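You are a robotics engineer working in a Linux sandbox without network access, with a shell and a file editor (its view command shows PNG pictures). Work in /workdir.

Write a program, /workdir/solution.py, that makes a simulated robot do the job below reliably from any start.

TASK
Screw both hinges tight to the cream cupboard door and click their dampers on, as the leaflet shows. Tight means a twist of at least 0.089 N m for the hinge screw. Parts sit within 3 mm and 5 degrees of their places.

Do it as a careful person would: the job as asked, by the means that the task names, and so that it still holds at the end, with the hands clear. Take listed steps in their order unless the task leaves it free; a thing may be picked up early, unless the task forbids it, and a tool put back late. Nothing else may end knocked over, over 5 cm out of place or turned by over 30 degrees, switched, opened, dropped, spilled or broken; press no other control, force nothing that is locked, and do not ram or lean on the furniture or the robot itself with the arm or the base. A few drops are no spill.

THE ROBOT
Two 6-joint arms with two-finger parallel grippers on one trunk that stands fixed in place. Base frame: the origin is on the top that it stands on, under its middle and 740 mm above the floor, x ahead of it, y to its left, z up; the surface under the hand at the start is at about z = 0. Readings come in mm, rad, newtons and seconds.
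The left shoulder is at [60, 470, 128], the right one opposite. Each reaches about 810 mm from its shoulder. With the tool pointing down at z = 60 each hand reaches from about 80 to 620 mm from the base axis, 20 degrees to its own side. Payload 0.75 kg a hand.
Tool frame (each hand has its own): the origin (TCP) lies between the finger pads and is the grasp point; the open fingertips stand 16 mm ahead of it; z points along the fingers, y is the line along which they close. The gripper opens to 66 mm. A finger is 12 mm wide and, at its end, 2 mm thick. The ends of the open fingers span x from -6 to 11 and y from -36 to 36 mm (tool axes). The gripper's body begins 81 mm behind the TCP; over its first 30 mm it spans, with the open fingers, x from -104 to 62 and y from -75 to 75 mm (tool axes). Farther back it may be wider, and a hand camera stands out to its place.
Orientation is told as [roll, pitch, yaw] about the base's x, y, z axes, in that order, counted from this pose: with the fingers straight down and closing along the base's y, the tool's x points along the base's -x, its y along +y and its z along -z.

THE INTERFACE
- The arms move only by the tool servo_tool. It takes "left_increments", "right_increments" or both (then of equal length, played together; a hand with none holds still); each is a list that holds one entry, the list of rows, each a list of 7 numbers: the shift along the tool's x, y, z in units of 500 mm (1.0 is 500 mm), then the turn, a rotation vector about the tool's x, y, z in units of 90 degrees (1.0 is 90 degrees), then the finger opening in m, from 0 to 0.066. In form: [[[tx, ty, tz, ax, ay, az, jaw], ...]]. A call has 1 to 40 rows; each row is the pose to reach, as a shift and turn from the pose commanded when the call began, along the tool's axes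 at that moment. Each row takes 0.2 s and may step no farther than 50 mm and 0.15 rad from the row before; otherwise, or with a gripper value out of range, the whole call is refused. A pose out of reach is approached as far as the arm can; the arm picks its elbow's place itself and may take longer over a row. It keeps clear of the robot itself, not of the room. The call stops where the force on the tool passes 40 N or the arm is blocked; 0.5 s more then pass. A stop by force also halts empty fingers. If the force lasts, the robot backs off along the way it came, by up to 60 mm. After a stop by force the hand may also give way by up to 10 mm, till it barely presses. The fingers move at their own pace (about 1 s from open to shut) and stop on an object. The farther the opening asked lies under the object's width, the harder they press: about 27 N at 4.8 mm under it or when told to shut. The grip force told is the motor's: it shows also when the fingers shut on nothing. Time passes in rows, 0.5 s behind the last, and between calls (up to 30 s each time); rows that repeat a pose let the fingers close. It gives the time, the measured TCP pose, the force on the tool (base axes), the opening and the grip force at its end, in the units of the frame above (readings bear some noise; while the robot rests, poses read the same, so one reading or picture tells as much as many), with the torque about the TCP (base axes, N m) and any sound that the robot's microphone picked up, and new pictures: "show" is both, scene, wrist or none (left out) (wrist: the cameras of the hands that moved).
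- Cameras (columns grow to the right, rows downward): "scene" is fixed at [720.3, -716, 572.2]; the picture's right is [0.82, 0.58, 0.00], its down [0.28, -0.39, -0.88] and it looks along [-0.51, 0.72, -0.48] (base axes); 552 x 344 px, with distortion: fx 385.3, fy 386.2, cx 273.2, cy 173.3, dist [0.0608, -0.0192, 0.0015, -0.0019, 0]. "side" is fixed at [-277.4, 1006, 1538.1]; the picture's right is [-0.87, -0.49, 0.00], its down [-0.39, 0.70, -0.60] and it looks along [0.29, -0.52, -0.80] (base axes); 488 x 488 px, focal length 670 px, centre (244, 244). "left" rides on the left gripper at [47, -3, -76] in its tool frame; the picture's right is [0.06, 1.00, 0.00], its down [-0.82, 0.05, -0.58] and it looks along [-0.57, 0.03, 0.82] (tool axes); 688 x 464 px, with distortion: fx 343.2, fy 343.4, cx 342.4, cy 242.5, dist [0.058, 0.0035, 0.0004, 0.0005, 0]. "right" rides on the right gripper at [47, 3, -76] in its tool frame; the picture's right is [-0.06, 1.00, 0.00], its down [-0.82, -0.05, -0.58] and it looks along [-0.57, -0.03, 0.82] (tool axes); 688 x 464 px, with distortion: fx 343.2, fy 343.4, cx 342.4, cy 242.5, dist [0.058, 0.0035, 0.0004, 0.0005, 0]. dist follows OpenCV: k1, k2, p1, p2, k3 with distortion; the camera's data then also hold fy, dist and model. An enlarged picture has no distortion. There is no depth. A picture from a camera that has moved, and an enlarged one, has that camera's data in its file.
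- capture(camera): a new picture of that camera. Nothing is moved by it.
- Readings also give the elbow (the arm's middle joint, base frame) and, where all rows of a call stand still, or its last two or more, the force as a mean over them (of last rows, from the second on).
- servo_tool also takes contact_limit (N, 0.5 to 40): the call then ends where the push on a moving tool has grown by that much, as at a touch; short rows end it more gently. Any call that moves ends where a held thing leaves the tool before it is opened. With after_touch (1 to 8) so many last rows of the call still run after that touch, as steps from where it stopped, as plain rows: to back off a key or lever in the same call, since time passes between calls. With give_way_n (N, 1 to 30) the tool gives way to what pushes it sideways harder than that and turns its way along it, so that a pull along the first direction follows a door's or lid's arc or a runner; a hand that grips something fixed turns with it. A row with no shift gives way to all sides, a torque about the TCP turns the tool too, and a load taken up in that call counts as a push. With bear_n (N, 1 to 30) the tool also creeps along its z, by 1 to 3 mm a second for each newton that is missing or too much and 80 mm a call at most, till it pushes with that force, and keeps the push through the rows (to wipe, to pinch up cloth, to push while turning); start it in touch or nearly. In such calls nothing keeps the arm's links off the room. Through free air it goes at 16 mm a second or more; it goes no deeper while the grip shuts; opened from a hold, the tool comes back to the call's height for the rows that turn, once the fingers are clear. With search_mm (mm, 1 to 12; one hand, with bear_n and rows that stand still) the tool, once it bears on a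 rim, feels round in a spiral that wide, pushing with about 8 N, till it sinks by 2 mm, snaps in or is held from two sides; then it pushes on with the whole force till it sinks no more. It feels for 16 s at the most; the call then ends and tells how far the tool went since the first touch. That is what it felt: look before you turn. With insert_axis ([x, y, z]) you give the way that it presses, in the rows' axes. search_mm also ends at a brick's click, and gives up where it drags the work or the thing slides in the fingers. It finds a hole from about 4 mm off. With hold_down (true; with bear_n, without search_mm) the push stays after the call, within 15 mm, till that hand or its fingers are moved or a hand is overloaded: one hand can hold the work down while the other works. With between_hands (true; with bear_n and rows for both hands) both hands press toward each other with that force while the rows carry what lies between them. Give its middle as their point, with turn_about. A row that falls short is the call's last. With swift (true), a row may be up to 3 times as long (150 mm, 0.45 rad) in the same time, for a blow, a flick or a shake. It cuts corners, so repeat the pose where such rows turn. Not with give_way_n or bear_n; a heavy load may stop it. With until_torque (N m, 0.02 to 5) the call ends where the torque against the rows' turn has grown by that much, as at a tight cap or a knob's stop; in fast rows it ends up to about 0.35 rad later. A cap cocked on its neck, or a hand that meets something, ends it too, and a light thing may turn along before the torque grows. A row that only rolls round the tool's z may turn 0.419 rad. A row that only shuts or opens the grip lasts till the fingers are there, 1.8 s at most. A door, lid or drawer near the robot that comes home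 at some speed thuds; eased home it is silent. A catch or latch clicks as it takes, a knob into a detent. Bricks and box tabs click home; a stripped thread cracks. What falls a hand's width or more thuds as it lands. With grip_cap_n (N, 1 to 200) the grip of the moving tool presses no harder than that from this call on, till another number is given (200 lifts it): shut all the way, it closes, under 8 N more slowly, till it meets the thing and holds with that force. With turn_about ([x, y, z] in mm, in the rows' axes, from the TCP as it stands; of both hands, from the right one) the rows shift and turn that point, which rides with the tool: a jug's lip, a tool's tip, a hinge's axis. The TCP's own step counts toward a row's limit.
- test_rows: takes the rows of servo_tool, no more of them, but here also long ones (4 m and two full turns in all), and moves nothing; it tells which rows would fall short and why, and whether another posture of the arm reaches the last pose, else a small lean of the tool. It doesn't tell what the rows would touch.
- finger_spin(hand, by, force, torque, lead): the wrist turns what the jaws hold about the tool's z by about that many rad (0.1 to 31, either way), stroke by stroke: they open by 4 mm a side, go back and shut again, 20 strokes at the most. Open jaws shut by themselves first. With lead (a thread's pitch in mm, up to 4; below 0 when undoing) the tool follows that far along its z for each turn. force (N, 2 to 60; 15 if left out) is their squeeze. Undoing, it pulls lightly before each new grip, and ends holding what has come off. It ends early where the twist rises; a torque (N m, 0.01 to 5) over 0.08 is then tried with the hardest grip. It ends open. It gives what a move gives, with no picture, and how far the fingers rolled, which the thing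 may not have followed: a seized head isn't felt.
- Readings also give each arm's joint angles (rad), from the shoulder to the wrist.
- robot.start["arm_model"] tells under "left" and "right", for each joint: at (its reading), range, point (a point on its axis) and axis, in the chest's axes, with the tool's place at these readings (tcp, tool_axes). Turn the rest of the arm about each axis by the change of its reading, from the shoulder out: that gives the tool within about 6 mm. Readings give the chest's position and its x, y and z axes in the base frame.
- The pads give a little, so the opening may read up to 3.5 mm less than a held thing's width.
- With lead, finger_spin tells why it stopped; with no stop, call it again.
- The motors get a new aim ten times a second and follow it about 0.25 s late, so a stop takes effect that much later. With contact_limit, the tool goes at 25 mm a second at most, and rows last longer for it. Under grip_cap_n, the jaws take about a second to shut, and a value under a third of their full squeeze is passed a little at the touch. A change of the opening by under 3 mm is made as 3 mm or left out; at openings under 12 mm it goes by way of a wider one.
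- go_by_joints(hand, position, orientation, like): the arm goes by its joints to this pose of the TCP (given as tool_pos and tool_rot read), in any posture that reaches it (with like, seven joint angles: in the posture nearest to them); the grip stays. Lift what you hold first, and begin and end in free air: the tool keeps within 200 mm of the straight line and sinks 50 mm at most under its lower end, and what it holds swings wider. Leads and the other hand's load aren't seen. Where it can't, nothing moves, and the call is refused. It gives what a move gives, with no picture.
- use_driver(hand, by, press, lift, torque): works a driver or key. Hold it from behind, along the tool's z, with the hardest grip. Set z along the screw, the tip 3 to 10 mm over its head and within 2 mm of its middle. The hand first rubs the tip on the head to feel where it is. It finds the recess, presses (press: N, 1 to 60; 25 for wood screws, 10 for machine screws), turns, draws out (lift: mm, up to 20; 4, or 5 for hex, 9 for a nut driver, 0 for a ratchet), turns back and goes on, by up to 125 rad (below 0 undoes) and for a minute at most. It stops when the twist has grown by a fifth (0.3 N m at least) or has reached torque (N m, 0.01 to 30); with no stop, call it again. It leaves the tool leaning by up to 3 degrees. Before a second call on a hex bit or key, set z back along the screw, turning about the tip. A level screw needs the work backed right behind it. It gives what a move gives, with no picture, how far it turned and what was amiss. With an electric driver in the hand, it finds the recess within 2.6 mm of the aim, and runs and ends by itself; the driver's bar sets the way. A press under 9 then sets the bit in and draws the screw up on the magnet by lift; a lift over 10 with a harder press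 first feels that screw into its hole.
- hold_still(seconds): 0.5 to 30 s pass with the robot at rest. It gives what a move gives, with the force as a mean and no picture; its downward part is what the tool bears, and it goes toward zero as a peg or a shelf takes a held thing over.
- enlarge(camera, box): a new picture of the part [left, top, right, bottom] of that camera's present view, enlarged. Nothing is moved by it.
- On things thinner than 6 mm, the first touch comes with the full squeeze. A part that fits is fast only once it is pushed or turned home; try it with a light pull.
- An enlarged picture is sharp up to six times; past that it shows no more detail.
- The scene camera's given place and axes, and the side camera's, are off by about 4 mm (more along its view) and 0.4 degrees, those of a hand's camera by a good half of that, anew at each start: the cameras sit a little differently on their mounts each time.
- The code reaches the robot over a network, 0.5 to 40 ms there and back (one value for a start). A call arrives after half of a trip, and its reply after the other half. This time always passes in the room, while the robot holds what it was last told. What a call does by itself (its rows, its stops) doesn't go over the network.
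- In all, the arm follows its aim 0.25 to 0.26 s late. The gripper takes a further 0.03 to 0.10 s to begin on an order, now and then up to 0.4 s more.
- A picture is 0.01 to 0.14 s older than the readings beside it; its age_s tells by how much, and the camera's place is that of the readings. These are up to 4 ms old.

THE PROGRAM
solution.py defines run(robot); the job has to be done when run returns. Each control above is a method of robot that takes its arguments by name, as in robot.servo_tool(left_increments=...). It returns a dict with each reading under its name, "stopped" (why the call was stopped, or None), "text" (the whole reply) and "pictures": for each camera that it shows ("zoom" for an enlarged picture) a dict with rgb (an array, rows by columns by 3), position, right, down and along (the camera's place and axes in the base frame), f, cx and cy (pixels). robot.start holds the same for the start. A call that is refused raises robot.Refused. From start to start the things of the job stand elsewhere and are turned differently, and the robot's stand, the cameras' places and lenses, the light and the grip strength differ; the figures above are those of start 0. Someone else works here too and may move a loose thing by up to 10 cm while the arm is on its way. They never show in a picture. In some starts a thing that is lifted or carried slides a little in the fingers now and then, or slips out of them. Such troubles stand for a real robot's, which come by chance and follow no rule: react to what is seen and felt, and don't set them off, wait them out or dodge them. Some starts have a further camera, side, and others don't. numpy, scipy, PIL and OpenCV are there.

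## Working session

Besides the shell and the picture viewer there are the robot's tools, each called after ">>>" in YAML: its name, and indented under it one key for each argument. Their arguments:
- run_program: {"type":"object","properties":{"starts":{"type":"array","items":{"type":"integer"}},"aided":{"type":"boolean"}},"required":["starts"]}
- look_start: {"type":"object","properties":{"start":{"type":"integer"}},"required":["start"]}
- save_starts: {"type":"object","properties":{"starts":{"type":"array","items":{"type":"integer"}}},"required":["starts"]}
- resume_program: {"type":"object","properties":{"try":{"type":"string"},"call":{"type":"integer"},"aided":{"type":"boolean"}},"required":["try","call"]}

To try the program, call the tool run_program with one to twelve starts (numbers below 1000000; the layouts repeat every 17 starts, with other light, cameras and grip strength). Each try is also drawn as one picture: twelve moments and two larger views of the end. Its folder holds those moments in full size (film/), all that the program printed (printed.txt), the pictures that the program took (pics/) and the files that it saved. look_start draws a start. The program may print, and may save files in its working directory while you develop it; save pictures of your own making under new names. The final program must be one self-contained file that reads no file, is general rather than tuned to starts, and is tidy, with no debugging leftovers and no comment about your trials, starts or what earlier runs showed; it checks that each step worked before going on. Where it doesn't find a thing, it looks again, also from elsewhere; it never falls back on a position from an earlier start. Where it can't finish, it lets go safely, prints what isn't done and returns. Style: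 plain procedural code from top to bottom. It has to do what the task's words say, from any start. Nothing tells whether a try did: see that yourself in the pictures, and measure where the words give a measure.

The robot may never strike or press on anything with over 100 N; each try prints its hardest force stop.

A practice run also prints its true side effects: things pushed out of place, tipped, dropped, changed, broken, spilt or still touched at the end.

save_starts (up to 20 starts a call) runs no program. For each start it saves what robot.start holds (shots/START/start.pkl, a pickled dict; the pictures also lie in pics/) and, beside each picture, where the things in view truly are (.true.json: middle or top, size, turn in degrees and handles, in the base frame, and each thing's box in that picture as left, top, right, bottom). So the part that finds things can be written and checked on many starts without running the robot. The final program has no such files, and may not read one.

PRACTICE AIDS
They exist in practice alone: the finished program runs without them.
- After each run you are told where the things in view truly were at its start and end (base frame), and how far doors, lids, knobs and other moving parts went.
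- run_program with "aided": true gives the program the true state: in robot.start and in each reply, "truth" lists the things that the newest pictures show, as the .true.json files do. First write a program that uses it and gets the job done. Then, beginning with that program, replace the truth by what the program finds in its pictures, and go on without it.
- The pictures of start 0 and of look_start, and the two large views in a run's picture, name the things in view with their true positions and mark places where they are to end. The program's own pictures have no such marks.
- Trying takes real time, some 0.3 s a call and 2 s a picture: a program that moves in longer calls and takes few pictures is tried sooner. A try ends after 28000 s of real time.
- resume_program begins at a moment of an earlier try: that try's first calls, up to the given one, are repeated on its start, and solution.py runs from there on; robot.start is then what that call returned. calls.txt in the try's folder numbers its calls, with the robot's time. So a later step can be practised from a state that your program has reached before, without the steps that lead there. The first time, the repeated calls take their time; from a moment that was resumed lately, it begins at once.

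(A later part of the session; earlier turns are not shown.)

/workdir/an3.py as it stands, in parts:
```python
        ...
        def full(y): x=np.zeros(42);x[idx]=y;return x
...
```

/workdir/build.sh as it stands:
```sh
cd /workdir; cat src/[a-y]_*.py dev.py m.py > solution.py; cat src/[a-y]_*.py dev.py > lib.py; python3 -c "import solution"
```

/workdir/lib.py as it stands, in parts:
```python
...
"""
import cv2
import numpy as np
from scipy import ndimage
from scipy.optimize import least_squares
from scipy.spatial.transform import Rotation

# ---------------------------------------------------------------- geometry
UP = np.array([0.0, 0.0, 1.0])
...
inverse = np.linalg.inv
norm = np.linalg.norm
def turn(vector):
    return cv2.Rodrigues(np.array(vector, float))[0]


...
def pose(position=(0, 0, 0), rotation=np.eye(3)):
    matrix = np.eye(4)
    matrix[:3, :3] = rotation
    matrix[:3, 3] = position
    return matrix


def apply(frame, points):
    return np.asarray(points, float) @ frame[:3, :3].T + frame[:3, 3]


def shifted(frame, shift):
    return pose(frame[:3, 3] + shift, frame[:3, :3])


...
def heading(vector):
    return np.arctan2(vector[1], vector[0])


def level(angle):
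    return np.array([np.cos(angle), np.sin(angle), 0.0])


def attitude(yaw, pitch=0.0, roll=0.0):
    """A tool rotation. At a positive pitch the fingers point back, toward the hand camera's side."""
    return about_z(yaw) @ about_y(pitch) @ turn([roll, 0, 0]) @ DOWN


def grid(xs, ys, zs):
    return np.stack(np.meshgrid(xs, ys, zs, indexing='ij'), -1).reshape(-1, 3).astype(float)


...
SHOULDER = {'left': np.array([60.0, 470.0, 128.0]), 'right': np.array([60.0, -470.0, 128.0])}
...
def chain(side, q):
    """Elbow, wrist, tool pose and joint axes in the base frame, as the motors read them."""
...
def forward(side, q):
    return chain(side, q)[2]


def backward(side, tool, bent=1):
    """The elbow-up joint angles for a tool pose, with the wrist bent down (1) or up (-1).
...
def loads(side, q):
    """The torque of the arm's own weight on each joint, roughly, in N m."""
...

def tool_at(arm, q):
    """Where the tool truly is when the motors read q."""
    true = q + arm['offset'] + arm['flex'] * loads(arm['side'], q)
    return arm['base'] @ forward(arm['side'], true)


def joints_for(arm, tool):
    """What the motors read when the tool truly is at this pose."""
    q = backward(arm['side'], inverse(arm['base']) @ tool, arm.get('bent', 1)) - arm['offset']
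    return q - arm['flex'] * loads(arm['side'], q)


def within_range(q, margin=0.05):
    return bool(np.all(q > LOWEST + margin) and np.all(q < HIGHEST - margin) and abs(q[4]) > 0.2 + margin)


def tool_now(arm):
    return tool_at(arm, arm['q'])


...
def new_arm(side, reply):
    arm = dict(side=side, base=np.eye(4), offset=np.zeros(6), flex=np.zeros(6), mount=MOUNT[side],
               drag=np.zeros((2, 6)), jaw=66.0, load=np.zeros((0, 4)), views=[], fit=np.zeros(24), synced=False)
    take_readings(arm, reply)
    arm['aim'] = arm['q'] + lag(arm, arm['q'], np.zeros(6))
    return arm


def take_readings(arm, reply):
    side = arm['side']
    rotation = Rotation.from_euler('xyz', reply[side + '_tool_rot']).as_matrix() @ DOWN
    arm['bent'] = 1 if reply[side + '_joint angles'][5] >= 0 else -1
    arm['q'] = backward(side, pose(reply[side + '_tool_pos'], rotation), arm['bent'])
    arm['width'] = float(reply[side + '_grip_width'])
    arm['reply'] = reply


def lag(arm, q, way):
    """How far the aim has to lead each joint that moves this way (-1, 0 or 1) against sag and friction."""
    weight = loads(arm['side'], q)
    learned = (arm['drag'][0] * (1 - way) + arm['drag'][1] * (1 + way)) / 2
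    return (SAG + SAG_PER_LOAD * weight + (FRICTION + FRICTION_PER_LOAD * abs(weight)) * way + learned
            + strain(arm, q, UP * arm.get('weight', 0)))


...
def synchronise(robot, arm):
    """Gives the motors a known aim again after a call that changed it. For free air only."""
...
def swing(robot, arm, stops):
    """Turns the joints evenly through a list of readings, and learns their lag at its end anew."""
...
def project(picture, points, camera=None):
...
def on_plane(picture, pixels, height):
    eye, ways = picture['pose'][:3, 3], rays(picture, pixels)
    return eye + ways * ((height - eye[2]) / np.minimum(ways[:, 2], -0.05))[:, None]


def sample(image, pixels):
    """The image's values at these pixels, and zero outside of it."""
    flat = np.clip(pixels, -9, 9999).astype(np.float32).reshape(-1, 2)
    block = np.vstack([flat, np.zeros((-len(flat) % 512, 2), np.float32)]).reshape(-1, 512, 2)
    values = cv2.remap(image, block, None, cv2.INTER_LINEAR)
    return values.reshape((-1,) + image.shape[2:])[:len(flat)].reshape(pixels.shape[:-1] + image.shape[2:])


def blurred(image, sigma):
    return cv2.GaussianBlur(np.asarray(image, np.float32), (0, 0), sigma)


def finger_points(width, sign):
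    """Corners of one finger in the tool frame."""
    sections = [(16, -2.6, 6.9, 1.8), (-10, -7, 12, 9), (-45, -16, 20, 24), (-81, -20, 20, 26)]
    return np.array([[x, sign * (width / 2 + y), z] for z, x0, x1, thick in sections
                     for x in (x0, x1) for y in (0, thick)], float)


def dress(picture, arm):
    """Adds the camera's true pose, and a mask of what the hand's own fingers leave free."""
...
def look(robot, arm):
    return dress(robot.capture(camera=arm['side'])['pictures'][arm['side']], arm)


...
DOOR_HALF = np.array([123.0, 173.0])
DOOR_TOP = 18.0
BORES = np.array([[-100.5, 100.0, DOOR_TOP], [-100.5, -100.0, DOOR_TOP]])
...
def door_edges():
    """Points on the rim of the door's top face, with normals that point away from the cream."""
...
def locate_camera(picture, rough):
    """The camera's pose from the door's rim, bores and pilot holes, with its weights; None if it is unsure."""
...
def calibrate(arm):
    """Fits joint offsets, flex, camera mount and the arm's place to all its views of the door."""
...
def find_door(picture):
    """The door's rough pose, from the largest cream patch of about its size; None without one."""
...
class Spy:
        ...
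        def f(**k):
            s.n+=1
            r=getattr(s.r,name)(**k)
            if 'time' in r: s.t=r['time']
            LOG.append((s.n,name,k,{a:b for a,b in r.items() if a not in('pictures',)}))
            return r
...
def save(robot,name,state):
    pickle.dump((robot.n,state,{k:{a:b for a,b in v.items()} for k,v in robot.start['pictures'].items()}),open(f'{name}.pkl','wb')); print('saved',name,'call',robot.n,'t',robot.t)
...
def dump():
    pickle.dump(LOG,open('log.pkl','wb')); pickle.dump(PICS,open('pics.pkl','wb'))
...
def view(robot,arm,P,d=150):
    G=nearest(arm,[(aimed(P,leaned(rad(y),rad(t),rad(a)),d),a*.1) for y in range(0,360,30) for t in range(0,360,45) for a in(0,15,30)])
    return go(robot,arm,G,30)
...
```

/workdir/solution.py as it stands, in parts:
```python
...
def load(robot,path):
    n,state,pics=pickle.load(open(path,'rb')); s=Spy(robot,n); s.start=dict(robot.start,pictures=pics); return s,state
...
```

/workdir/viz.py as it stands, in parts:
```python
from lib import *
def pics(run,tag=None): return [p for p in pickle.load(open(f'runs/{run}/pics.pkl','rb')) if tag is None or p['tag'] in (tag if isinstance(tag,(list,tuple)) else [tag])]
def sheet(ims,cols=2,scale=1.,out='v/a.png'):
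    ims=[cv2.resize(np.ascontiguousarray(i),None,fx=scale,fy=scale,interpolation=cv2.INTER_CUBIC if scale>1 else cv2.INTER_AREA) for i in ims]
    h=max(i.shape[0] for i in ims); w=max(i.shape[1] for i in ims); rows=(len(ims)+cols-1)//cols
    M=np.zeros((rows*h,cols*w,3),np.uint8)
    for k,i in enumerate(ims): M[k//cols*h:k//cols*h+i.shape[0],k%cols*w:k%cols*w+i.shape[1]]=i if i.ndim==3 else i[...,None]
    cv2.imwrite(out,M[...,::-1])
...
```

View /workdir/v/a.png

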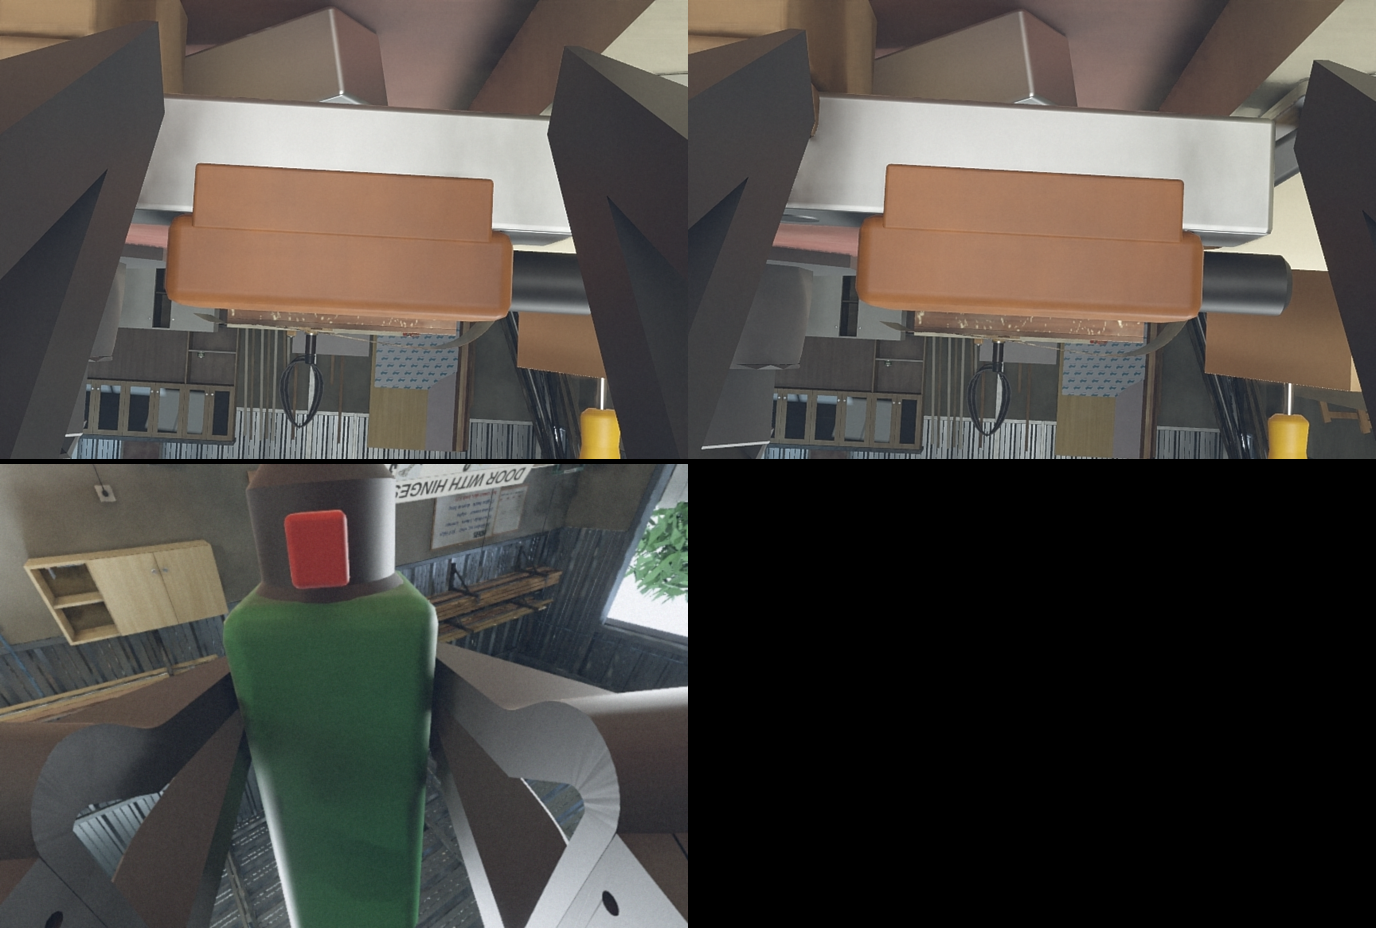

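```bash
cd /workdir; sed -n '/^def main/,$p' runs/011_start6/solution.py | head -80; head -50 runs/011_start6/printed.txt; python3 - <<'EOF'
from viz import *
ims=[]
for s in [0,1,2,4,5,6,7,8,9,10,11,12,13,14,15,16]:
    st=pickle.load(open(f'shots/{s}/start.pkl','rb'))
    ims.append(st['pictures']['right']['rgb'])
sheet(ims,4,.6)
EOF
```

```text
def main(robot):
    arms={s:new_arm(s,robot.start) for s in('left','right')}
    door=np.array([t for t in robot.start['truth'] if t['name']=='cupboard door'][0]['centre'])*[1,1,0]
    for s,arm in arms.items():
        t=tool_now(arm); slide(robot,arm,shifted(t,[0,0,max(0,300-t[2,3])]),25); synchronise(robot,arm)
        sg=1 if s=='left' else -1
        swing(robot,arm,pose([230,sg*330,290],attitude(0))); say(robot,arm,'park')
    for s,arm in arms.items():
        sg=1 if s=='left' else -1
        swing(robot,arm,pose([290,sg*30,300],attitude(0,.1)))
        p=look(robot,arm); D=find_door(p); print('door',D[:3,3],door)
        arm['base']=arm['first base']=inverse(D)
        V=[(0,5,0,400,0),(-60,5,0,360,0),(50,10,0,360,30),(0,28,0,300,40),(0,-15,0,280,60),(20,0,25,260,60),(-20,0,-25,260,60),(-110,0,0,260,60),(-70,35,0,240,70),(100,0,0,240,70),(0,0,0,200,90),(-60,-30,0,220,90),(130,-35,0,230,70),(45,30,0,220,80),(-150,0,0,230,60)]
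        for i,(y,pt,rl,d,ty) in enumerate(V):
            G=aimed([-70,sg*ty,18],sg*y,pt,sg*rl,d)
            if not within_range(joints_for(arm,G)): print('skip',i,joints_for(arm,G)); continue
            swing(robot,arm,G); miss=gap(tool_now(arm),G)[:3]
            p=keep(robot,'cal',look(robot,arm),side=s,q=arm['q']); t0=time.time()
            f=locate_camera(p,len(arm['views'])<4)
            if f is None: print('nofit',i); continue
            e=gap(f[0],p['pose']); arm['views'].append((arm['q'],*f)); c=calibrate(arm)
            print(s[0],i,'z',G[2,3].round(),'miss',miss,'pred',e[:3],np.degrees(e[3:]),'res',round(c,2),'cpu',round(time.time()-t0,1))
        print((arm['fit']*CALIBRATION_SPREAD*np.r_[[1000]*12,1,1,1,1000,1000,1000,1,1,1,1000,1000,1000]).reshape(4,6),arm['base'][:3,3])
        for pt,yw in((0,0),(45,-60*sg),(-35,-60*sg)):
            G=pose([-50,sg*60,70],attitude(np.radians(yw),np.radians(pt)))
            if not within_range(joints_for(arm,G)): print('skip',pt); continue
            swing(robot,arm,G); n=robot.n; ok=settle(robot,arm,G); say(robot,arm,'settle %d %s'%(robot.n-n,ok),G)
            for k in range(2):
                G=shifted(G,[0,0,-8]); slide(robot,arm,G,4); say(robot,arm,'  down',G); n=robot.n; ok=settle(robot,arm,G); say(robot,arm,'  settle %d %s'%(robot.n-n,ok),G)
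        G=pose([0,sg*20,70],attitude(0)); swing(robot,arm,G)
        for w in(30,12):
            set_jaw(robot,arm,w); keep(robot,'tips',zoom(robot,arm,apply(tool_now(arm),[2,0,16]),14),side=s,q=arm['q'],w=arm['width'],mount=arm['mount'])
        set_jaw(robot,arm,66)
        swing(robot,arm,shifted(G,[0,0,200])); swing(robot,arm,pose(np.array([230,sg*330,290])-door,attitude(0)))
    save(robot,'cal',arms)
3 park l p [230.32 330.5  275.7 ]  F [5.8, -3.2, 4.7] w 65.9 0.1 
5 park r p [ 229.72 -329.73  274.5 ]  F [3.0, 6.1, 6.3] w 65.9 0.0 
door [416.   8.   0.] [430.  30.   0.]
skip 0 [-1.1   0.72  0.2  -0.1   2.26 -1.16]
skip 1 [-1.01  0.76  0.2   0.    2.27  0.04]
skip 2 [-0.98  0.77  0.2  -0.2   2.12 -1.96]
skip 3 [-0.78  0.94  0.2  -0.46  2.31 -1.04]
l 4 z 186.0 miss [-0.69 -0.1   0.48] pred [-12.1  -25.47  -5.55] [ 2.4  -4.36 -1.11] res 4.51 cpu 0.2
skip 5 [-1.06  1.03  0.2   0.09  2.35 -1.37]
l 6 z 171.0 miss [-0.75 -0.21 -0.15] pred [-11.14  -4.88  -8.36] [ 4.19 -1.91 -1.49] res 1.61 cpu 0.3
l 7 z 186.0 miss [0.03 0.68 0.25] pred [-0.22 -0.23  1.01] [0.18 0.2  0.13] res 0.39 cpu 0.2
skip 8 [-0.95  1.07  0.2   0.14  2.44  0.39]
l 9 z 168.0 miss [ 0.35 -0.74 -0.34] pred [-0.23 -0.99 -0.1 ] [ 0.19 -0.11  0.01] res 0.43 cpu 0.2
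l 10 z 130.0 miss [ 0.07 -0.63  0.1 ] pred [-0.1  -0.15 -0.17] [ 0.02 -0.06 -0.05] res 0.47 cpu 0.1
l 11 z 116.0 miss [ 0.25  0.47 -0.5 ] pred [-0.11  0.45  0.29] [-0.09  0.03  0.05] res 0.4 cpu 0.1
skip 12 [-0.86  1.16  0.19 -0.09  2.38  3.14]
l 13 z 146.0 miss [-0.26 -0.7   1.64] pred [-0.07 -0.18 -0.17] [ 0.06 -0.15 -0.02] res 0.48 cpu 0.2
l 14 z 158.0 miss [ 0.54 -0.13 -0.05] pred [ 0.07  0.74 -0.62] [-0.09  0.01  0.14] res 0.47 cpu 0.3
[[-14.55   2.25  -4.63  77.31  12.95  -9.13]
 [  0.    -0.06   1.6    3.21  -0.9   -0.94]
 [ -0.06  -0.64   1.51  -3.56  -0.36  -0.42]
 [-15.68 -28.89  -1.72   5.45  -4.77  -9.83]] [-431.74  -32.79   -3.73]
38 settle 11 True l p [-49.8   59.68  53.47] miss [ 0.2  -0.32 -0.53] [-0.05 -0.24  0.04] F [6.5, -6.2, -0.3] w 65.9 0.0 
39   down l p [-51.19  60.87  47.51] miss [-1.19  0.87  1.51] [0.4  0.17 0.01] F [0.3, -0.4, 4.4] w 65.9 0.1 
49   settle 10 True l p [-50.01  59.92  46.83] miss [-0.01 -0.08  0.83] [ 0.11 -0.27 -0.15] F [0.8, -1.9, -1.2] w 65.9 0.0 
50   down l p [-49.48  59.98  39.27] miss [ 0.52 -0.02  1.27] [-0.09 -0.04  0.3 ] F [0.1, -1.6, 3.1] w 65.9 0.0 
55   settle 5 True l p [-49.82  59.99  37.36] miss [ 0.18 -0.01 -0.64] [-0.08  0.05 -0.12] F [2.0, -0.2, -1.9] w 65.9 0.1 
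skip 45
58 settle 2 True l p [-45.35  52.23  57.29] miss [0.06 0.18 0.4 ] [0.01 0.01 0.05] F [0.9, -1.8, -1.3] w 65.9 0.0 
59   down l p [-45.61  52.76  47.74] miss [-0.2   0.71 -1.16] [ 0.32  0.24 -0.05] F [1.4, -1.1, 3.9] w 65.9 0.1 
78   settle 19 False l p [-46.24  52.33  49.17] miss [-0.83  0.28  0.28] [-0.12  0.33  0.39] F [0.5, -0.3, -1.2] w 65.9 0.1 
79   down l p [-46.6   52.52  40.03] miss [-1.19  0.47 -0.86] [ 0.25  0.29 -0.09] F [1.6, -0.3, 4.0] w 65.9 0.1 
95   settle 16 True l p [-45.7   51.87  40.83] miss [-0.29 -0.18 -0.06] [ 0.18 -0.25 -0.1 ] F [-0.4, -0.5, 0.8] w 65.9 0.0 
door [440.  29.   0.] [430.  30.   0.]
skip 0 [1.09 0.76 0.2  0.1  2.22 1.15]
skip 1 [ 1.01  0.8   0.2  -0.    2.23 -0.04]
skip 2 [0.98 0.81 0.2  0.19 2.08 1.95]
skip 3 [0.8  0.97 0.2  0.46 2.28 1.04]
r 4 z 186.0 miss [0.11 0.5  0.08] pred [ 8.69 -1.01  3.9 ] [ 0.59  1.86 -1.55] res 10.35 cpu 0.3
skip 5 [ 1.09  1.06  0.2  -0.08  2.32  1.39]
r 6 z 171.0 miss [-0.31 -0.04  0.72] pred [ 4.31 -2.19  6.98] [ 1.22  1.99 -1.22] res 2.28 cpu 0.2
r 7 z 186.0 miss [-0.21 -0.89 -2.07] pred [ 4.43 -0.99  1.7 ] [-0.45  0.74 -0.13] res 0.72 cpu 0.3
skip 8 [ 1.04  1.1   0.2  -0.21  2.43 -0.31]
skip 9 [ 1.01  0.97  0.2  -0.04  1.96  2.72]
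r 10 z 130.0 miss [ 0.86 -0.22  0.66] pred [-0.14  0.38 -0.25] [-0.03 -0.25  0.06] res 0.28 cpu 0.3
r 11 z 116.0 miss [ 0.67  0.32 -0.73] pred [ 0.58 -0.4  -0.62] [0.26 0.03 0.07] res 0.42 cpu 0.2
skip 12 [ 0.95  1.18  0.19  0.02  2.37 -3.06]
r 13 z 146.0 miss [-0.18  1.46  0.75] pred [-1.03  0.19 -0.38] [-0.07 -0.17  0.02] res 0.42 cpu 0.2
r 14 z 158.0 miss [-0.05  1.53  0.26] pred [-0.97 -0.    0.29] [-0.02 -0.29  0.05] res 0.47 cpu 0.2
[[-7.61  2.19  9.19 34.04  5.04 13.77]
```

View /workdir/v/a.png

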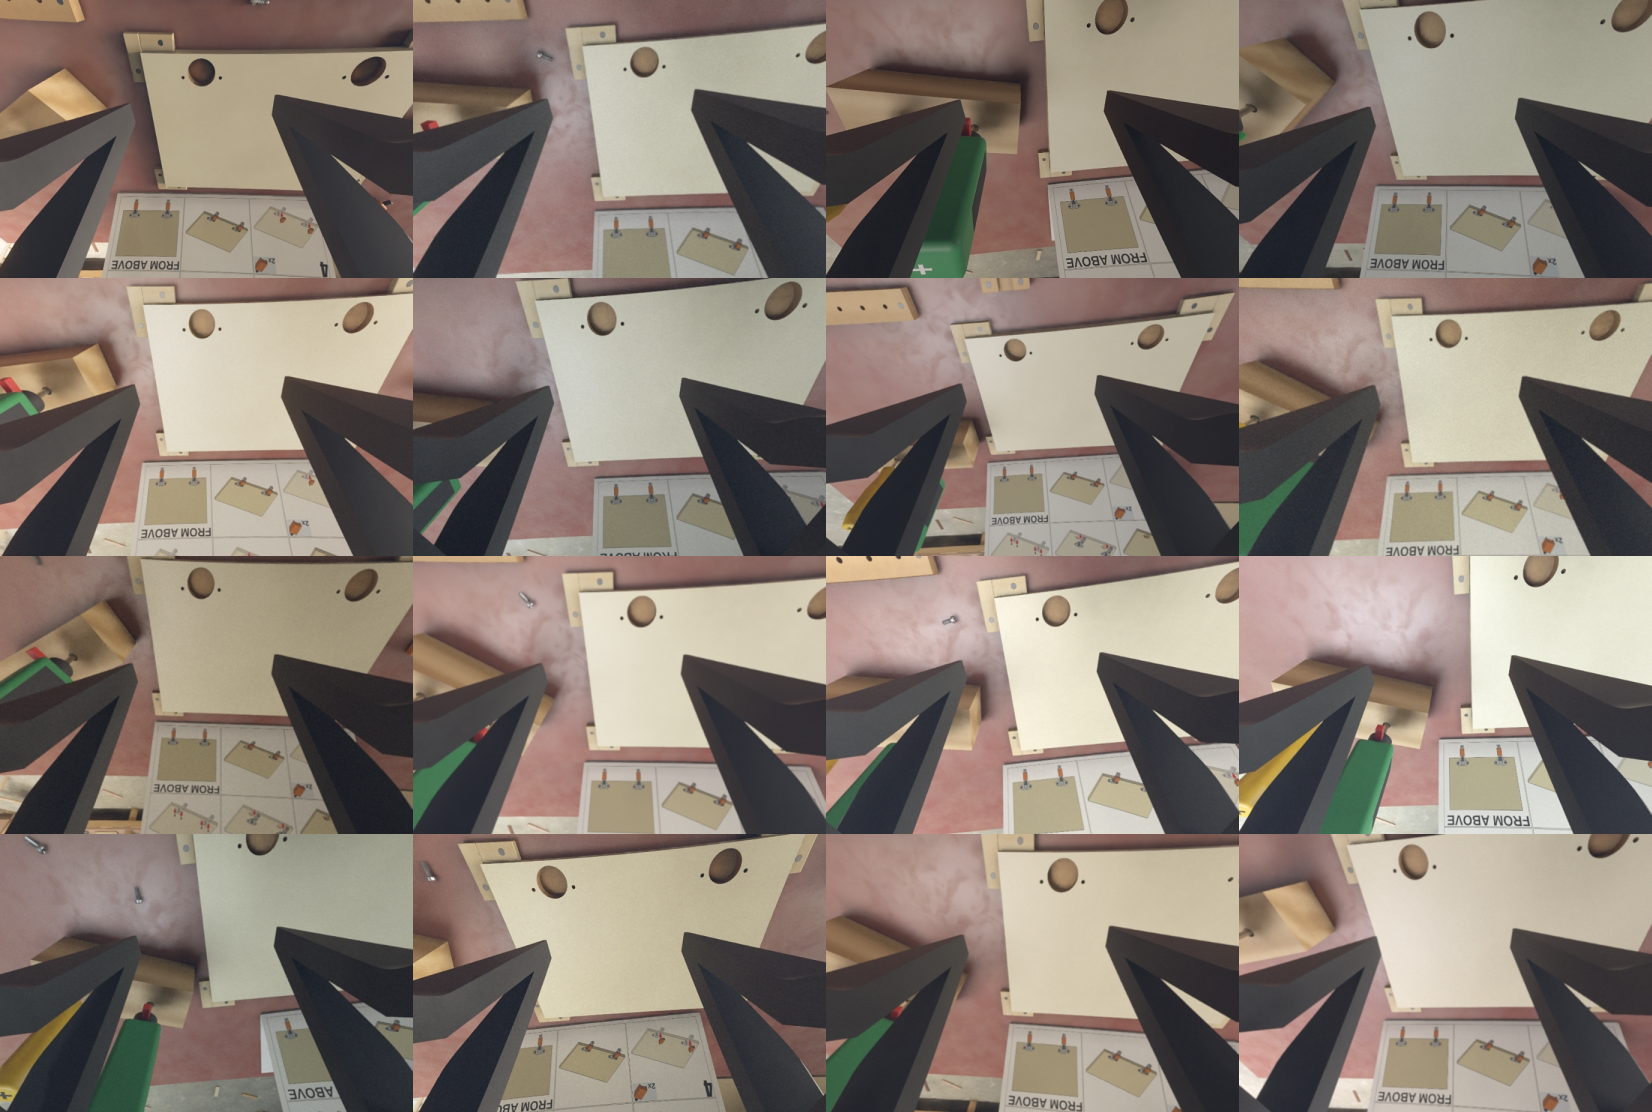

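```bash
cd /workdir && cat > t.py <<'EOF'
from viz import *
# chroma statistics in the start pictures
for s in [0,1,2,4,5,6,7,8,9,10,11,12,13,14,15,16]:
    st=pickle.load(open(f'shots/{s}/start.pkl','rb'))
    out=[]
    for side in('left','right'):
        arm=new_arm(side,st); p=dress(st['pictures'][side],arm); D=find_door(p)
        if D is None: out.append('nodoor'); continue
        arm['base']=inverse(D); p=dress(st['pictures'][side],arm); f=locate_camera(p,True)
        if f is None: out.append(f'nofit {D[:2,3]}'); continue
        p['pose']=f[0]
        c=np.log(blurred(p['rgb'],1)+6); ab=np.dstack([c[...,0]-c[...,1],c[...,1]-c[...,2]])
        def stat(P):
            u=project(p,P); u=u[sample(p['free'],u)>.5]; return np.percentile(sample(ab,u),[5,50,95],axis=0).T.ravel() if len(u)>5 else None
        out.append(f"door {stat(grid(np.linspace(-70,100,20),np.linspace(-150,150,20),[18]))[[1,4]]} table {stat(grid(np.linspace(-90,90,20),[-200,-195,-190,190,195,200],[0]))}")
    print(s,*out,sep=' | ')
EOF
python3 t.py
```

```text
0 | door [0.02 0.16] table [ 0.12  0.23  0.32 -0.01  0.07  0.14] | door [0.07 0.18] table [ 0.11  0.22  0.26 -0.01  0.01  0.14]
1 | door [0.   0.07] table [0.2  0.23 0.27 0.02 0.03 0.05] | door [0.01 0.09] table [ 0.07  0.12  0.17 -0.01  0.01  0.03]
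2 | door [0.08 0.14] table [0.16 0.3  0.38 0.05 0.1  0.12] | door [0.05 0.13] table [0.2  0.24 0.29 0.03 0.06 0.09]
4 | door [0.02 0.07] table [0.17 0.21 0.26 0.03 0.05 0.06] | door [0.01 0.1 ] table [0.07 0.12 0.18 0.01 0.02 0.11]
5 | door [0.04 0.1 ] table [0.22 0.27 0.33 0.1  0.11 0.13] | door [0.04 0.1 ] table [0.11 0.18 0.26 0.05 0.08 0.12]
6 | door [0.01 0.09] table [0.14 0.18 0.21 0.03 0.04 0.05] | door [0.   0.08] table [ 0.05  0.1   0.19 -0.01  0.    0.07]
7 | nofit [425. -13.] | door [0.03 0.1 ] table [0.09 0.21 0.31 0.01 0.03 0.14]
8 | nodoor | door [0.02 0.12] table [0.09 0.13 0.24 0.03 0.05 0.11]
9 | door [0.05 0.13] table [0.22 0.27 0.32 0.07 0.09 0.1 ] | door [0.07 0.18] table [0.14 0.22 0.3  0.07 0.1  0.15]
10 | door [0.04 0.09] table [0.21 0.27 0.3  0.05 0.06 0.08] | door [0.03 0.1 ] table [0.1  0.14 0.21 0.02 0.03 0.07]
11 | door [0.01 0.08] table [0.17 0.2  0.26 0.02 0.04 0.06] | door [0.03 0.1 ] table [0.09 0.15 0.23 0.01 0.02 0.05]
12 | door [-0.03  0.06] table [0.15 0.2  0.27 0.02 0.04 0.06] | door [-0.    0.08] table [0.11 0.14 0.23 0.   0.01 0.03]
13 | door [0.04 0.1 ] table [0.07 0.24 0.29 0.01 0.04 0.06] | nofit [428. -28.]
14 | door [0.05 0.13] table [0.25 0.29 0.33 0.07 0.1  0.11] | door [0.04 0.15] table [0.11 0.19 0.23 0.05 0.07 0.19]
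15 | door [0.05 0.1 ] table [0.24 0.28 0.33 0.05 0.08 0.1 ] | door [0.05 0.13] table [0.12 0.18 0.25 0.04 0.06 0.08]
16 | door [-0.    0.04] table [0.19 0.22 0.26 0.   0.02 0.04] | door [0.05 0.09] table [0.1  0.15 0.23 0.   0.02 0.13]
```

```bash
cd /workdir && cat > src/e_room.py <<'EOF'
# ---------------------------------------------------------------- a height map of the bench, and routes over it

CELL = 3.0
CORNER = np.array([-450.0, -720.0, 0.0])
CELLS = grid(np.arange(270), np.arange(480), [0]).reshape(270, 480, 3) * CELL + CORNER
FLOOR = np.where(np.all(abs(CELLS[..., :2]) < DOOR_HALF, -1), DOOR_TOP, 0.0)
UNSEEN = 275.0          # nothing on the bench is higher


def cell_of(points):
    index = np.round((np.asarray(points)[..., :2] - CORNER[:2]) / CELL).astype(int)
    return np.clip(index[..., 0], 0, FLOOR.shape[0] - 1), np.clip(index[..., 1], 0, FLOOR.shape[1] - 1)


def disc(centre, radius):
    return norm(CELLS[..., :2] - np.asarray(centre)[:2], axis=-1) < radius


def widened(heights, margin):
    size = 2 * int(round(margin / CELL)) + 1
    return cv2.dilate(heights.astype(np.float32), cv2.getStructuringElement(cv2.MORPH_ELLIPSE, (size, size)))


def footprint(points, margin=0.0):
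    mask = np.zeros(FLOOR.shape, np.uint8)
    cv2.fillConvexPoly(mask, cv2.convexHull(np.column_stack(cell_of(points)[::-1]).astype(np.int32)), 1)
    return widened(mask, margin) > 0


def set_heights(job, cells, heights):
    job['heights'] = np.where(cells, heights, job['heights'])
    job['roomy'] = widened(job['heights'], 15) + 9


def shell(x0, x1, y0, y1, z0, z1, spacing=16):
    """Points on the faces of a box."""
    points = grid(*[np.linspace(a, b, int((b - a) / spacing) + 2) for a, b in ((x0, x1), (y0, y1), (z0, z1))])
    return points[np.any((points == [x0, y0, z0]) | (points == [x1, y1, z1]), axis=1)]


HAND_POINTS = np.vstack([shell(-25, 25, -75, 75, -97, -72), shell(41, 62, -12, 12, -93, -70),
                         shell(-118, -40, -23, 23, -136, -92), shell(-36, 36, -36, 36, -235, -100, 30)])


def body_points(arm, q):
    """Points on the hand, on what it holds and on the forearm, when the motors read q."""
    corners = np.hstack([finger_points(arm['jaw'] if arm['load'] is None else arm['width'], sign).reshape(4, 4, 3)
                         for sign in (-1, 1)])
    fingers = [(a + (b - a) * t) for a, b in zip(corners, corners[1:]) for t in np.arange(5) / 5]
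    load = [] if arm['load'] is None else [arm['load']]
    elbow, wrist, tool, _ = chain(arm['side'], true_joints(arm, q))
    forearm = np.linspace(wrist, elbow, 8)[:, None] + 36 * grid([-1, 1], [-1, 1], [-1])
    return apply(arm['base'], np.vstack([apply(tool, np.vstack([HAND_POINTS] + fingers + load)), forearm.reshape(-1, 3)]))


def is_clear(job, arm, q, heights):
    """Whether the arm keeps over these heights and away from the other arm and from its own shoulder."""
    points = body_points(arm, q)
    if np.any(points[:, 2] < heights[cell_of(points)]):
        return False
    upper_arm = apply(arm['base'], np.linspace(SHOULDER[arm['side']] - UP * 100, chain(arm['side'], q)[0], 12))
    other = job['arms']['left' if arm['side'] == 'right' else 'right']
    return (cdist(points[:-32:3], upper_arm).min() > 65
            and cdist(points[::3], body_points(other, other['q'])[::3]).min() > 45)


def lifted(arm, q, height):
    """The joints with the hand raised: straight up if it can be, else by the shoulder alone."""
    tool = tool_at(arm, q)
    straight = joints_for(arm, shifted(tool, UP * height))
    if within_range(straight) and abs(straight - q).max() < 1.2:
        return straight
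    return q - np.array([0, height / max(radius_of(arm, tool[:3, 3]), 250), 0, 0, 0, 0])


def radius_of(arm, point):
    return norm((point - apply(arm['base'], SHOULDER[arm['side']]))[:2])


def leg_is_clear(job, arm, start, end, heights):
    count = int(abs(end - start).max() / 0.045) + 1
    steps = sorted(np.arange(1, count + 1) / count, key=lambda t: abs(t - 0.5))
    return all(is_clear(job, arm, start + (end - start) * t, heights) for t in steps)


def route(job, arm, goal):
    """The stops of a low way to the goal's joint readings that touches nothing, or None."""
    ends = []
    for q in (arm['q'], goal):
        raised = [lifted(arm, q, height) for height in (0, 15, 30, 55, 90, 140, 200, 280)]
        ends.append([(i, up) for i, up in enumerate(raised) if within_range(up, 0.0) and is_clear(job, arm, up, job['roomy'])])
    pairs = sorted(((i + j, up, over) for i, up in ends[0] for j, over in ends[1] if abs(i - j) < 4), key=lambda p: p[0])
    for via in ([], [np.r_[(arm['q'][0] + goal[0]) / 2, parked(arm)[1:]]]):
        for _, up, over in pairs or [(0, a[0][1], b[0][1]) for a, b in [ends] if a and b]:
            stops = [up] + via + [over]
            if all(leg_is_clear(job, arm, a, b, job['roomy']) for a, b in zip(stops, stops[1:])):
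                stops = [arm['q']] + stops + [goal]
                return [b for a, b in zip(stops, stops[1:]) if abs(b - a).max() > 1e-4]
    return None


def parked(arm):
    """Joint readings with the hand high and drawn back, straight ahead of its shoulder."""
    place = SHOULDER[arm['side']] * [1, 1, 0] + ([250, 0, 340] if arm['bent'] > 0 else [400, 0, 450])
    return backward(arm['side'], pose(place, attitude(0, -0.3 if arm['bent'] > 0 else -1.75)), arm['bent'])


def travel(robot, job, arm, goal):
    """Takes the arm to these joint readings. False if there is no way or it was stopped."""
    if not arm['synced']:
        synchronise(robot, arm)
    stops = route(job, arm, goal)
    return stops is not None and (not stops or swing(robot, arm, stops))


def park(robot, job, arm):
    return abs(arm['q'] - parked(arm)).max() < 0.1 or travel(robot, job, arm, parked(arm))


def effort(arm, q):
    return abs(q - arm['q']) @ [2, 2, 1.5, 1, 1, 0.6]


def leaned(yaw, toward, angle):
    """A tool rotation with the fingers swung from straight down toward a heading."""
    return turn(np.cross(-UP, level(toward)) * angle) @ attitude(yaw)


def aimed(arm, target, rotation, distance, slant=0.25):
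    """The tool pose that puts the camera this far from a target, which shows between or over the fingers."""
    sight = np.array([-np.sin(slant), 0, np.cos(slant)])
    return pose(target - rotation @ (sight * distance + arm['mount'][:3, 3]), rotation)


def viewpoints(job, arm, tools):
    """The joint readings of those tool poses that the arm can take with room to spare."""
    for tool in tools:
        q = joints_for(arm, tool)
        if within_range(q, 0.1) and is_clear(job, arm, q, job['roomy']):
            yield q
EOF
python3 - <<'EOF'
s=open('/workdir/src/a_geometry.py').read()
s=s.replace("from scipy.optimize import least_squares\n","from scipy.optimize import least_squares\nfrom scipy.spatial.distance import cdist\n")
s=s.replace('''def tool_at(arm, q):
    """Where the tool truly is when the motors read q."""
    true = q + arm['offset'] + arm['flex'] * loads(arm['side'], q)
    return arm['base'] @ forward(arm['side'], true)
''','''def true_joints(arm, q):
    return q + arm['offset'] + arm['flex'] * loads(arm['side'], q)


def tool_at(arm, q):
    """Where the tool truly is when the motors read q."""
    return arm['base'] @ forward(arm['side'], true_joints(arm, q))
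''').replace("arm.get('bent', 1)","arm['bent']")
open('/workdir/src/a_geometry.py','w').write(s)
s=open('/workdir/src/b_motion.py').read()
s=s.replace("load=np.zeros((0, 4)), views","load=None, weight=0.0, views").replace("arm.get('weight', 0)","arm['weight']")
open('/workdir/src/b_motion.py','w').write(s)
EOF
cat > src/f_survey.py <<'EOF'
# ---------------------------------------------------------------- getting to know the arms and the bench

LEVELS = (0, 12, 22, 32, 45, 75, 120, 180, 235)
SPARSE = (slice(2, None, 5), slice(2, None, 5))


def chroma(picture):
    """For each pixel how much redder than green and how much greener than blue it is."""
    red, green, blue = np.log(blurred(picture['rgb'], 0.9) + 6).transpose(2, 0, 1)
    return np.dstack([red - green, green - blue])


def free_view(arm, camera, points, lens):
    """Which points a camera at this pose has in view, past the open fingers."""
    ahead = (points - camera[:3, 3]) @ camera[:3, 2] > 40
    return ahead & (sample(arm['open view'], project(lens, points, camera)) > 0.5)


def view_door(robot, job, arm):
    """Adds the present view of the door to the arm's calibration."""
    picture = look(robot, arm)
    found = locate_camera(picture, len(arm['views']) < 4)
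    if found is not None:
        arm['views'].append((arm['q'], *found))
        calibrate(arm)
        face = project(picture, grid(np.linspace(-70, 100, 12), np.linspace(-150, 150, 12), [DOOR_TOP]), found[0])
        arm['cream'] = np.median(sample(chroma(picture), face[sample(picture['free'], face) > 0.5]), axis=0)
    return found is not None


def calibrate_arm(robot, job, arm, count, distances, steepest):
    """Looks at the door from postures that differ as much as they can."""
    random, rim, lens = job['random'], door_edges()[0], robot.start['pictures'][arm['side']]
    tools = []
    for _ in range(2500):
        target = np.array([random.uniform(-130, 0), random.uniform(-130, 130), DOOR_TOP])
        rotation = leaned(random.uniform(-np.pi, np.pi), random.uniform(-np.pi, np.pi), random.uniform(0, steepest))
        tool = aimed(arm, target, rotation, random.uniform(*distances), random.uniform(0.1, 0.7))
        camera = tool @ arm['mount']
        if tool[2, 3] > 70 and free_view(arm, camera, BORES, lens).any() and free_view(arm, camera, rim, lens).mean() > 0.45:
            tools.append(tool)
    choices, visited = list(itertools.islice(viewpoints(job, arm, tools), 120)), [view[0] for view in arm['views']]
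    wanted = len(arm['views']) + count
    for _ in range(2 * count):
        if not choices or len(arm['views']) >= wanted:
            break
        novelty = [min([norm((q - old) * [3, 2, 1.5, 1.5, 1.5, 0.5]) for old in visited] + [9]) - 0.1 * effort(arm, q)
                   for q in choices]
        visited.append(choices.pop(np.argmax(novelty)))
        if travel(robot, job, arm, visited[-1]):
            view_door(robot, job, arm)


def meet_door(robot, job):
    """Finds the door, which sets the work frame, and gets a first calibration of both arms from high up."""
    arms = list(job['arms'].values())
    for arm in arms:
        swing(robot, arm, [lifted(arm, arm['q'], max(330 - tool_now(arm)[2, 3], 15))])
        synchronise(robot, arm)
        swing(robot, arm, [parked(arm)])
        arm['open view'] = dress(robot.start['pictures'][arm['side']], arm)['free']
    for arm in arms:
        for waist in (1.0, 0.7, 1.3):
            waist *= -np.sign(SHOULDER[arm['side']][1])
            place = SHOULDER[arm['side']] * [1, 1, 0] + level(waist) * 440 + UP * 330
            swing(robot, arm, [joints_for(arm, pose(place, attitude(waist / 2, 0.15)))])
            door = find_door(look(robot, arm))
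            if door is not None:
                break
        swing(robot, arm, [parked(arm)])
        if door is None:
            return False
        arm['first base'] = inverse(door)
    for arm in arms:
        arm['base'] = arm['first base']
    for arm in arms:
        calibrate_arm(robot, job, arm, 6, (380, 520), 0.7)
        park(robot, job, arm)
    return all(len(arm['views']) >= 3 for arm in arms)


def carve(job, arm, picture):
    """Lowers the height map wherever the picture shows bare table or door behind it, and notes colours."""
    colour = chroma(picture) - arm['cream']
    red, yellow = colour[..., 0], colour[..., 1]
    eye, shape = picture['pose'][:3, 3], picture['free'].shape
    pixels = grid(np.arange(shape[0]), np.arange(shape[1]), [0])[:, 1::-1]
    on_door = np.all(abs(on_plane(picture, pixels, DOOR_TOP)[:, :2]) < DOOR_HALF, axis=1).reshape(shape)
    green = blurred(picture['rgb'][..., 1], 0.9)
    cream = (norm(colour, axis=-1) < 0.07) & (green > 0.8 * cv2.medianBlur(picture['rgb'][..., 1].copy(), 31))
    bare = np.where(on_door, cream, (red > 0.07) & (yellow < 0.03 + 0.15 * red)) & (picture['free'] > 0.5)
    room = cv2.distanceTransform(bare.astype(np.uint8), cv2.DIST_L2, 3)
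    heights = job['heights'].copy()
    for height in LEVELS:
        cells = heights > np.maximum(FLOOR, height)
        points = CELLS[cells] + np.maximum(FLOOR[cells], height)[:, None] * UP
        depth = (points - eye) @ picture['pose'][:3, 2]
        steep = eye[2] - points[:, 2] > 0.6 * norm((points - eye)[:, :2], axis=1)
        empty = steep & (depth > 40) & (sample(room, project(picture, points)) * depth / picture['f'] > 2 + 0.006 * depth)
        heights[cells] = np.where(empty, points[:, 2], heights[cells])
    set_heights(job, True, heights)


def survey(robot, job, arm, wanted):
    """Takes pictures till the wanted cells of the map are known to be bare or have been seen three times."""
    random, lens, points = job['random'], robot.start['pictures'][arm['side']], CELLS[SPARSE]
    targets = CELLS[wanted][random.integers(0, wanted.sum(), 1200)]
    tools = [aimed(arm, target, leaned(*random.uniform(-np.pi, np.pi, 2), random.uniform(0, 0.6)),
                   random.uniform(330, 480), random.uniform(0.1, 0.6)) for target in targets]
    choices = list(itertools.islice(viewpoints(job, arm, tools), 200))

    def cover(q):
        camera = tool_at(arm, q) @ arm['mount']
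        return free_view(arm, camera, points, lens) & (norm((points - camera[:3, 3])[..., :2], axis=-1) < 0.9 * camera[2, 3])

    covers, sightings = [cover(q) for q in choices], np.zeros(points.shape[:2])
    for _ in range(14):
        need = (wanted & (job['heights'] > FLOOR))[SPARSE] * np.maximum(1 - sightings / 3, 0) ** 2
        gains = [need[cells].sum() / (1 + 0.06 * effort(arm, q)) for q, cells in zip(choices, covers)]
        if max(gains, default=0) < 14:
            break
        best = np.argmax(gains)
        q, cells = choices.pop(best), covers.pop(best)
        if travel(robot, job, arm, q):
            carve(job, arm, look(robot, arm))
            sightings += cells


def new_job(robot):
    job = dict(arms={side: new_arm(side, robot.start) for side in ('left', 'right')},
               heights=np.full(FLOOR.shape, UNSEEN), random=np.random.default_rng(1))
    set_heights(job, True, UNSEEN)
    return job
EOF
sed -i 's/^import cv2$/import itertools\n\nimport cv2/' src/a_geometry.py
python3 - <<'EOF'
s=open('/workdir/dev.py').read()
import re
for name in('aimed','go','leaned','nearest','view','stroke','hov','roll_to','sight'):
    s=re.sub(r'def %s\(.*?(?=\ndef |\nrad=|\Z)'%name,'',s,flags=re.S)
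s=re.sub(r'\n\n+','\n',s)
s+='''
def spy_on(robot):
    """keeps every hand picture, tagged by its caller"""
    import sys
    g=globals(); dress0=g['dress']
    def dress1(p,arm):
        out=dress0(p,arm)
        PICS.append(dict(out,rgb=cv2.imencode('.jpg',out['rgb'],[cv2.IMWRITE_JPEG_QUALITY,97,cv2.IMWRITE_JPEG_SAMPLING_FACTOR,cv2.IMWRITE_JPEG_SAMPLING_FACTOR_444])[1],free=np.packbits(out['free']>0.5),tag=sys._getframe(2).f_code.co_name,n=robot.n,side=arm['side'],q=arm['q'],width=arm['width'],cream=arm.get('cream'),tool=tool_now(arm)))
        return out
    g['dress']=dress1
'''
open('/workdir/dev.py','w').write(s)
s=open('/workdir/viz.py').read()
s=s.replace("def pics(run,tag=None): return [p for","""def unpack(p):
    if p['rgb'].ndim==3: return p
    rgb=cv2.imdecode(p['rgb'],1); return dict(p,rgb=rgb,free=np.unpackbits(p['free'])[:rgb.shape[0]*rgb.shape[1]].reshape(rgb.shape[:2]).astype(np.float32))
def pics(run,tag=None): return [unpack(p) for""")
open('/workdir/viz.py','w').write(s)
EOF
cat > m.py <<'EOF'
def run(robot):
    robot=Spy(robot); spy_on(robot)
    try: main(robot)
    finally: dump()
def main(robot):
    job=new_job(robot); t0=time.process_time()
    print('door',meet_door(robot,job),[len(a['views']) for a in job['arms'].values()],robot.n,robot.t,time.process_time()-t0)
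    save(robot,'met',job)
    for arm in job['arms'].values():
        sh=apply(arm['base'],SHOULDER[arm['side']]); base=apply(inverse(arm['base']),CELLS)
        wanted=disc(sh,640)&(base[...,0]>30)&(base[...,0]<720)&(abs(base[...,1])<620)&(base[...,1]*SHOULDER[arm['side']][1]>-470*60)
        survey(robot,job,arm,wanted); print('survey',robot.n,robot.t,time.process_time()-t0)
        calibrate_arm(robot,job,arm,9,(170,300),0.85); print('cal',len(arm['views']),calibrate(arm),robot.n,robot.t,time.process_time()-t0)
        park(robot,job,arm)
    save(robot,'cal',job)
EOF
sh build.sh; cat dev.py | tail -22; python3 -c "
from lib import *
st=pickle.load(open('shots/6/start.pkl','rb'))
class R: start=st
job=new_job(R)
for a in job['arms'].values():
    print(parked(a),within_range(parked(a)),body_points(a,parked(a)).min(0),len(body_points(a,parked(a))))
    t=time.time(); print(is_clear(job,a,parked(a),job['roomy']),time.time()-t)
    a['bent']=-1; print(parked(a),within_range(parked(a)))
"
```

```text
    if p is not None: PICS.append(dict(p,tag=tag,n=robot.n,free=p['free'].astype(np.uint8),**k))
    return p
def save(robot,name,state):
    pickle.dump((robot.n,state,{k:{a:b for a,b in v.items()} for k,v in robot.start['pictures'].items()}),open(f'{name}.pkl','wb')); print('saved',name,'call',robot.n,'t',robot.t)
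def load(robot,path):
    n,state,pics=pickle.load(open(path,'rb')); s=Spy(robot,n); s.start=dict(robot.start,pictures=pics); return s,state
def dump():
    pickle.dump(LOG,open('log.pkl','wb')); pickle.dump(PICS,open('pics.pkl','wb'))
def say(robot,arm,tag='',goal=None,point=(0,0,16)):
    r=arm['reply']; h=arm['side']; t=tool_now(arm)
    print(robot.n,tag,h[0],'p',apply(t,point),'' if goal is None else 'miss %s %s'%(apply(t,point)-apply(goal,point),np.degrees(gap(t,goal)[3:])),'F',r[h+'_ft_force'],'w',r[h+'_grip_width'],r[h+'_gripper_force'],r['stopped'] or '')
rad=np.radians

def spy_on(robot):
    """keeps every hand picture, tagged by its caller"""
    import sys
    g=globals(); dress0=g['dress']
    def dress1(p,arm):
        out=dress0(p,arm)
        PICS.append(dict(out,rgb=cv2.imencode('.jpg',out['rgb'],[cv2.IMWRITE_JPEG_QUALITY,97,cv2.IMWRITE_JPEG_SAMPLING_FACTOR,cv2.IMWRITE_JPEG_SAMPLING_FACTOR_444])[1],free=np.packbits(out['free']>0.5),tag=sys._getframe(2).f_code.co_name,n=robot.n,side=arm['side'],q=arm['q'],width=arm['width'],cream=arm.get('cream'),tool=tool_now(arm)))
        return out
    g['dress']=dress1
[ 0.   -0.49  1.68  0.    1.65  0.  ] True [-64.15 395.   322.68] 476
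True 0.0009458065032958984
[ 0.   -0.52  2.1  -0.   -0.19 -0.  ] False
[ 0.   -0.49  1.68  0.    1.65  0.  ] True [ -64.15 -545.    322.68] 476
True 0.000701904296875
[ 0.   -0.52  2.1  -0.   -0.19 -0.  ] False
```

```bash
cd /workdir && python3 - <<'EOF'
s=open('src/f_survey.py').read()
s=s.replace("level(waist) * 440 + UP * 330","level(waist) * 410 + UP * 330").replace("attitude(waist / 2, 0.15)","attitude(waist * 0.8, -0.05)")
open('src/f_survey.py','w').write(s)
s=open('src/e_room.py').read()
s=s.replace("[400, 0, 450]","[400, 0, 380]").replace("-1.75","-np.pi / 2")
open('src/e_room.py','w').write(s)
EOF
sh build.sh;  python3 -c "
from lib import *
st=pickle.load(open('shots/6/start.pkl','rb'))
class R: start=st
job=new_job(R)
a=job['arms']['right']
for w in(1,.7,1.3): q=joints_for(a,pose(SHOULDER['right']*[1,1,0]+level(w)*410+UP*330,attitude(w*.8,-.05))); print(q,within_range(q))
a['bent']=-1; print(parked(a),within_range(parked(a)))
"
```

```text
[ 1.    0.23  0.92 -0.01  1.94  0.2 ] True
[ 0.7   0.23  0.92 -0.01  1.94  0.14] True
[ 1.31  0.23  0.92 -0.01  1.95  0.26] True
[ 0.   -0.52  2.22 -0.   -0.13 -0.  ] False
```

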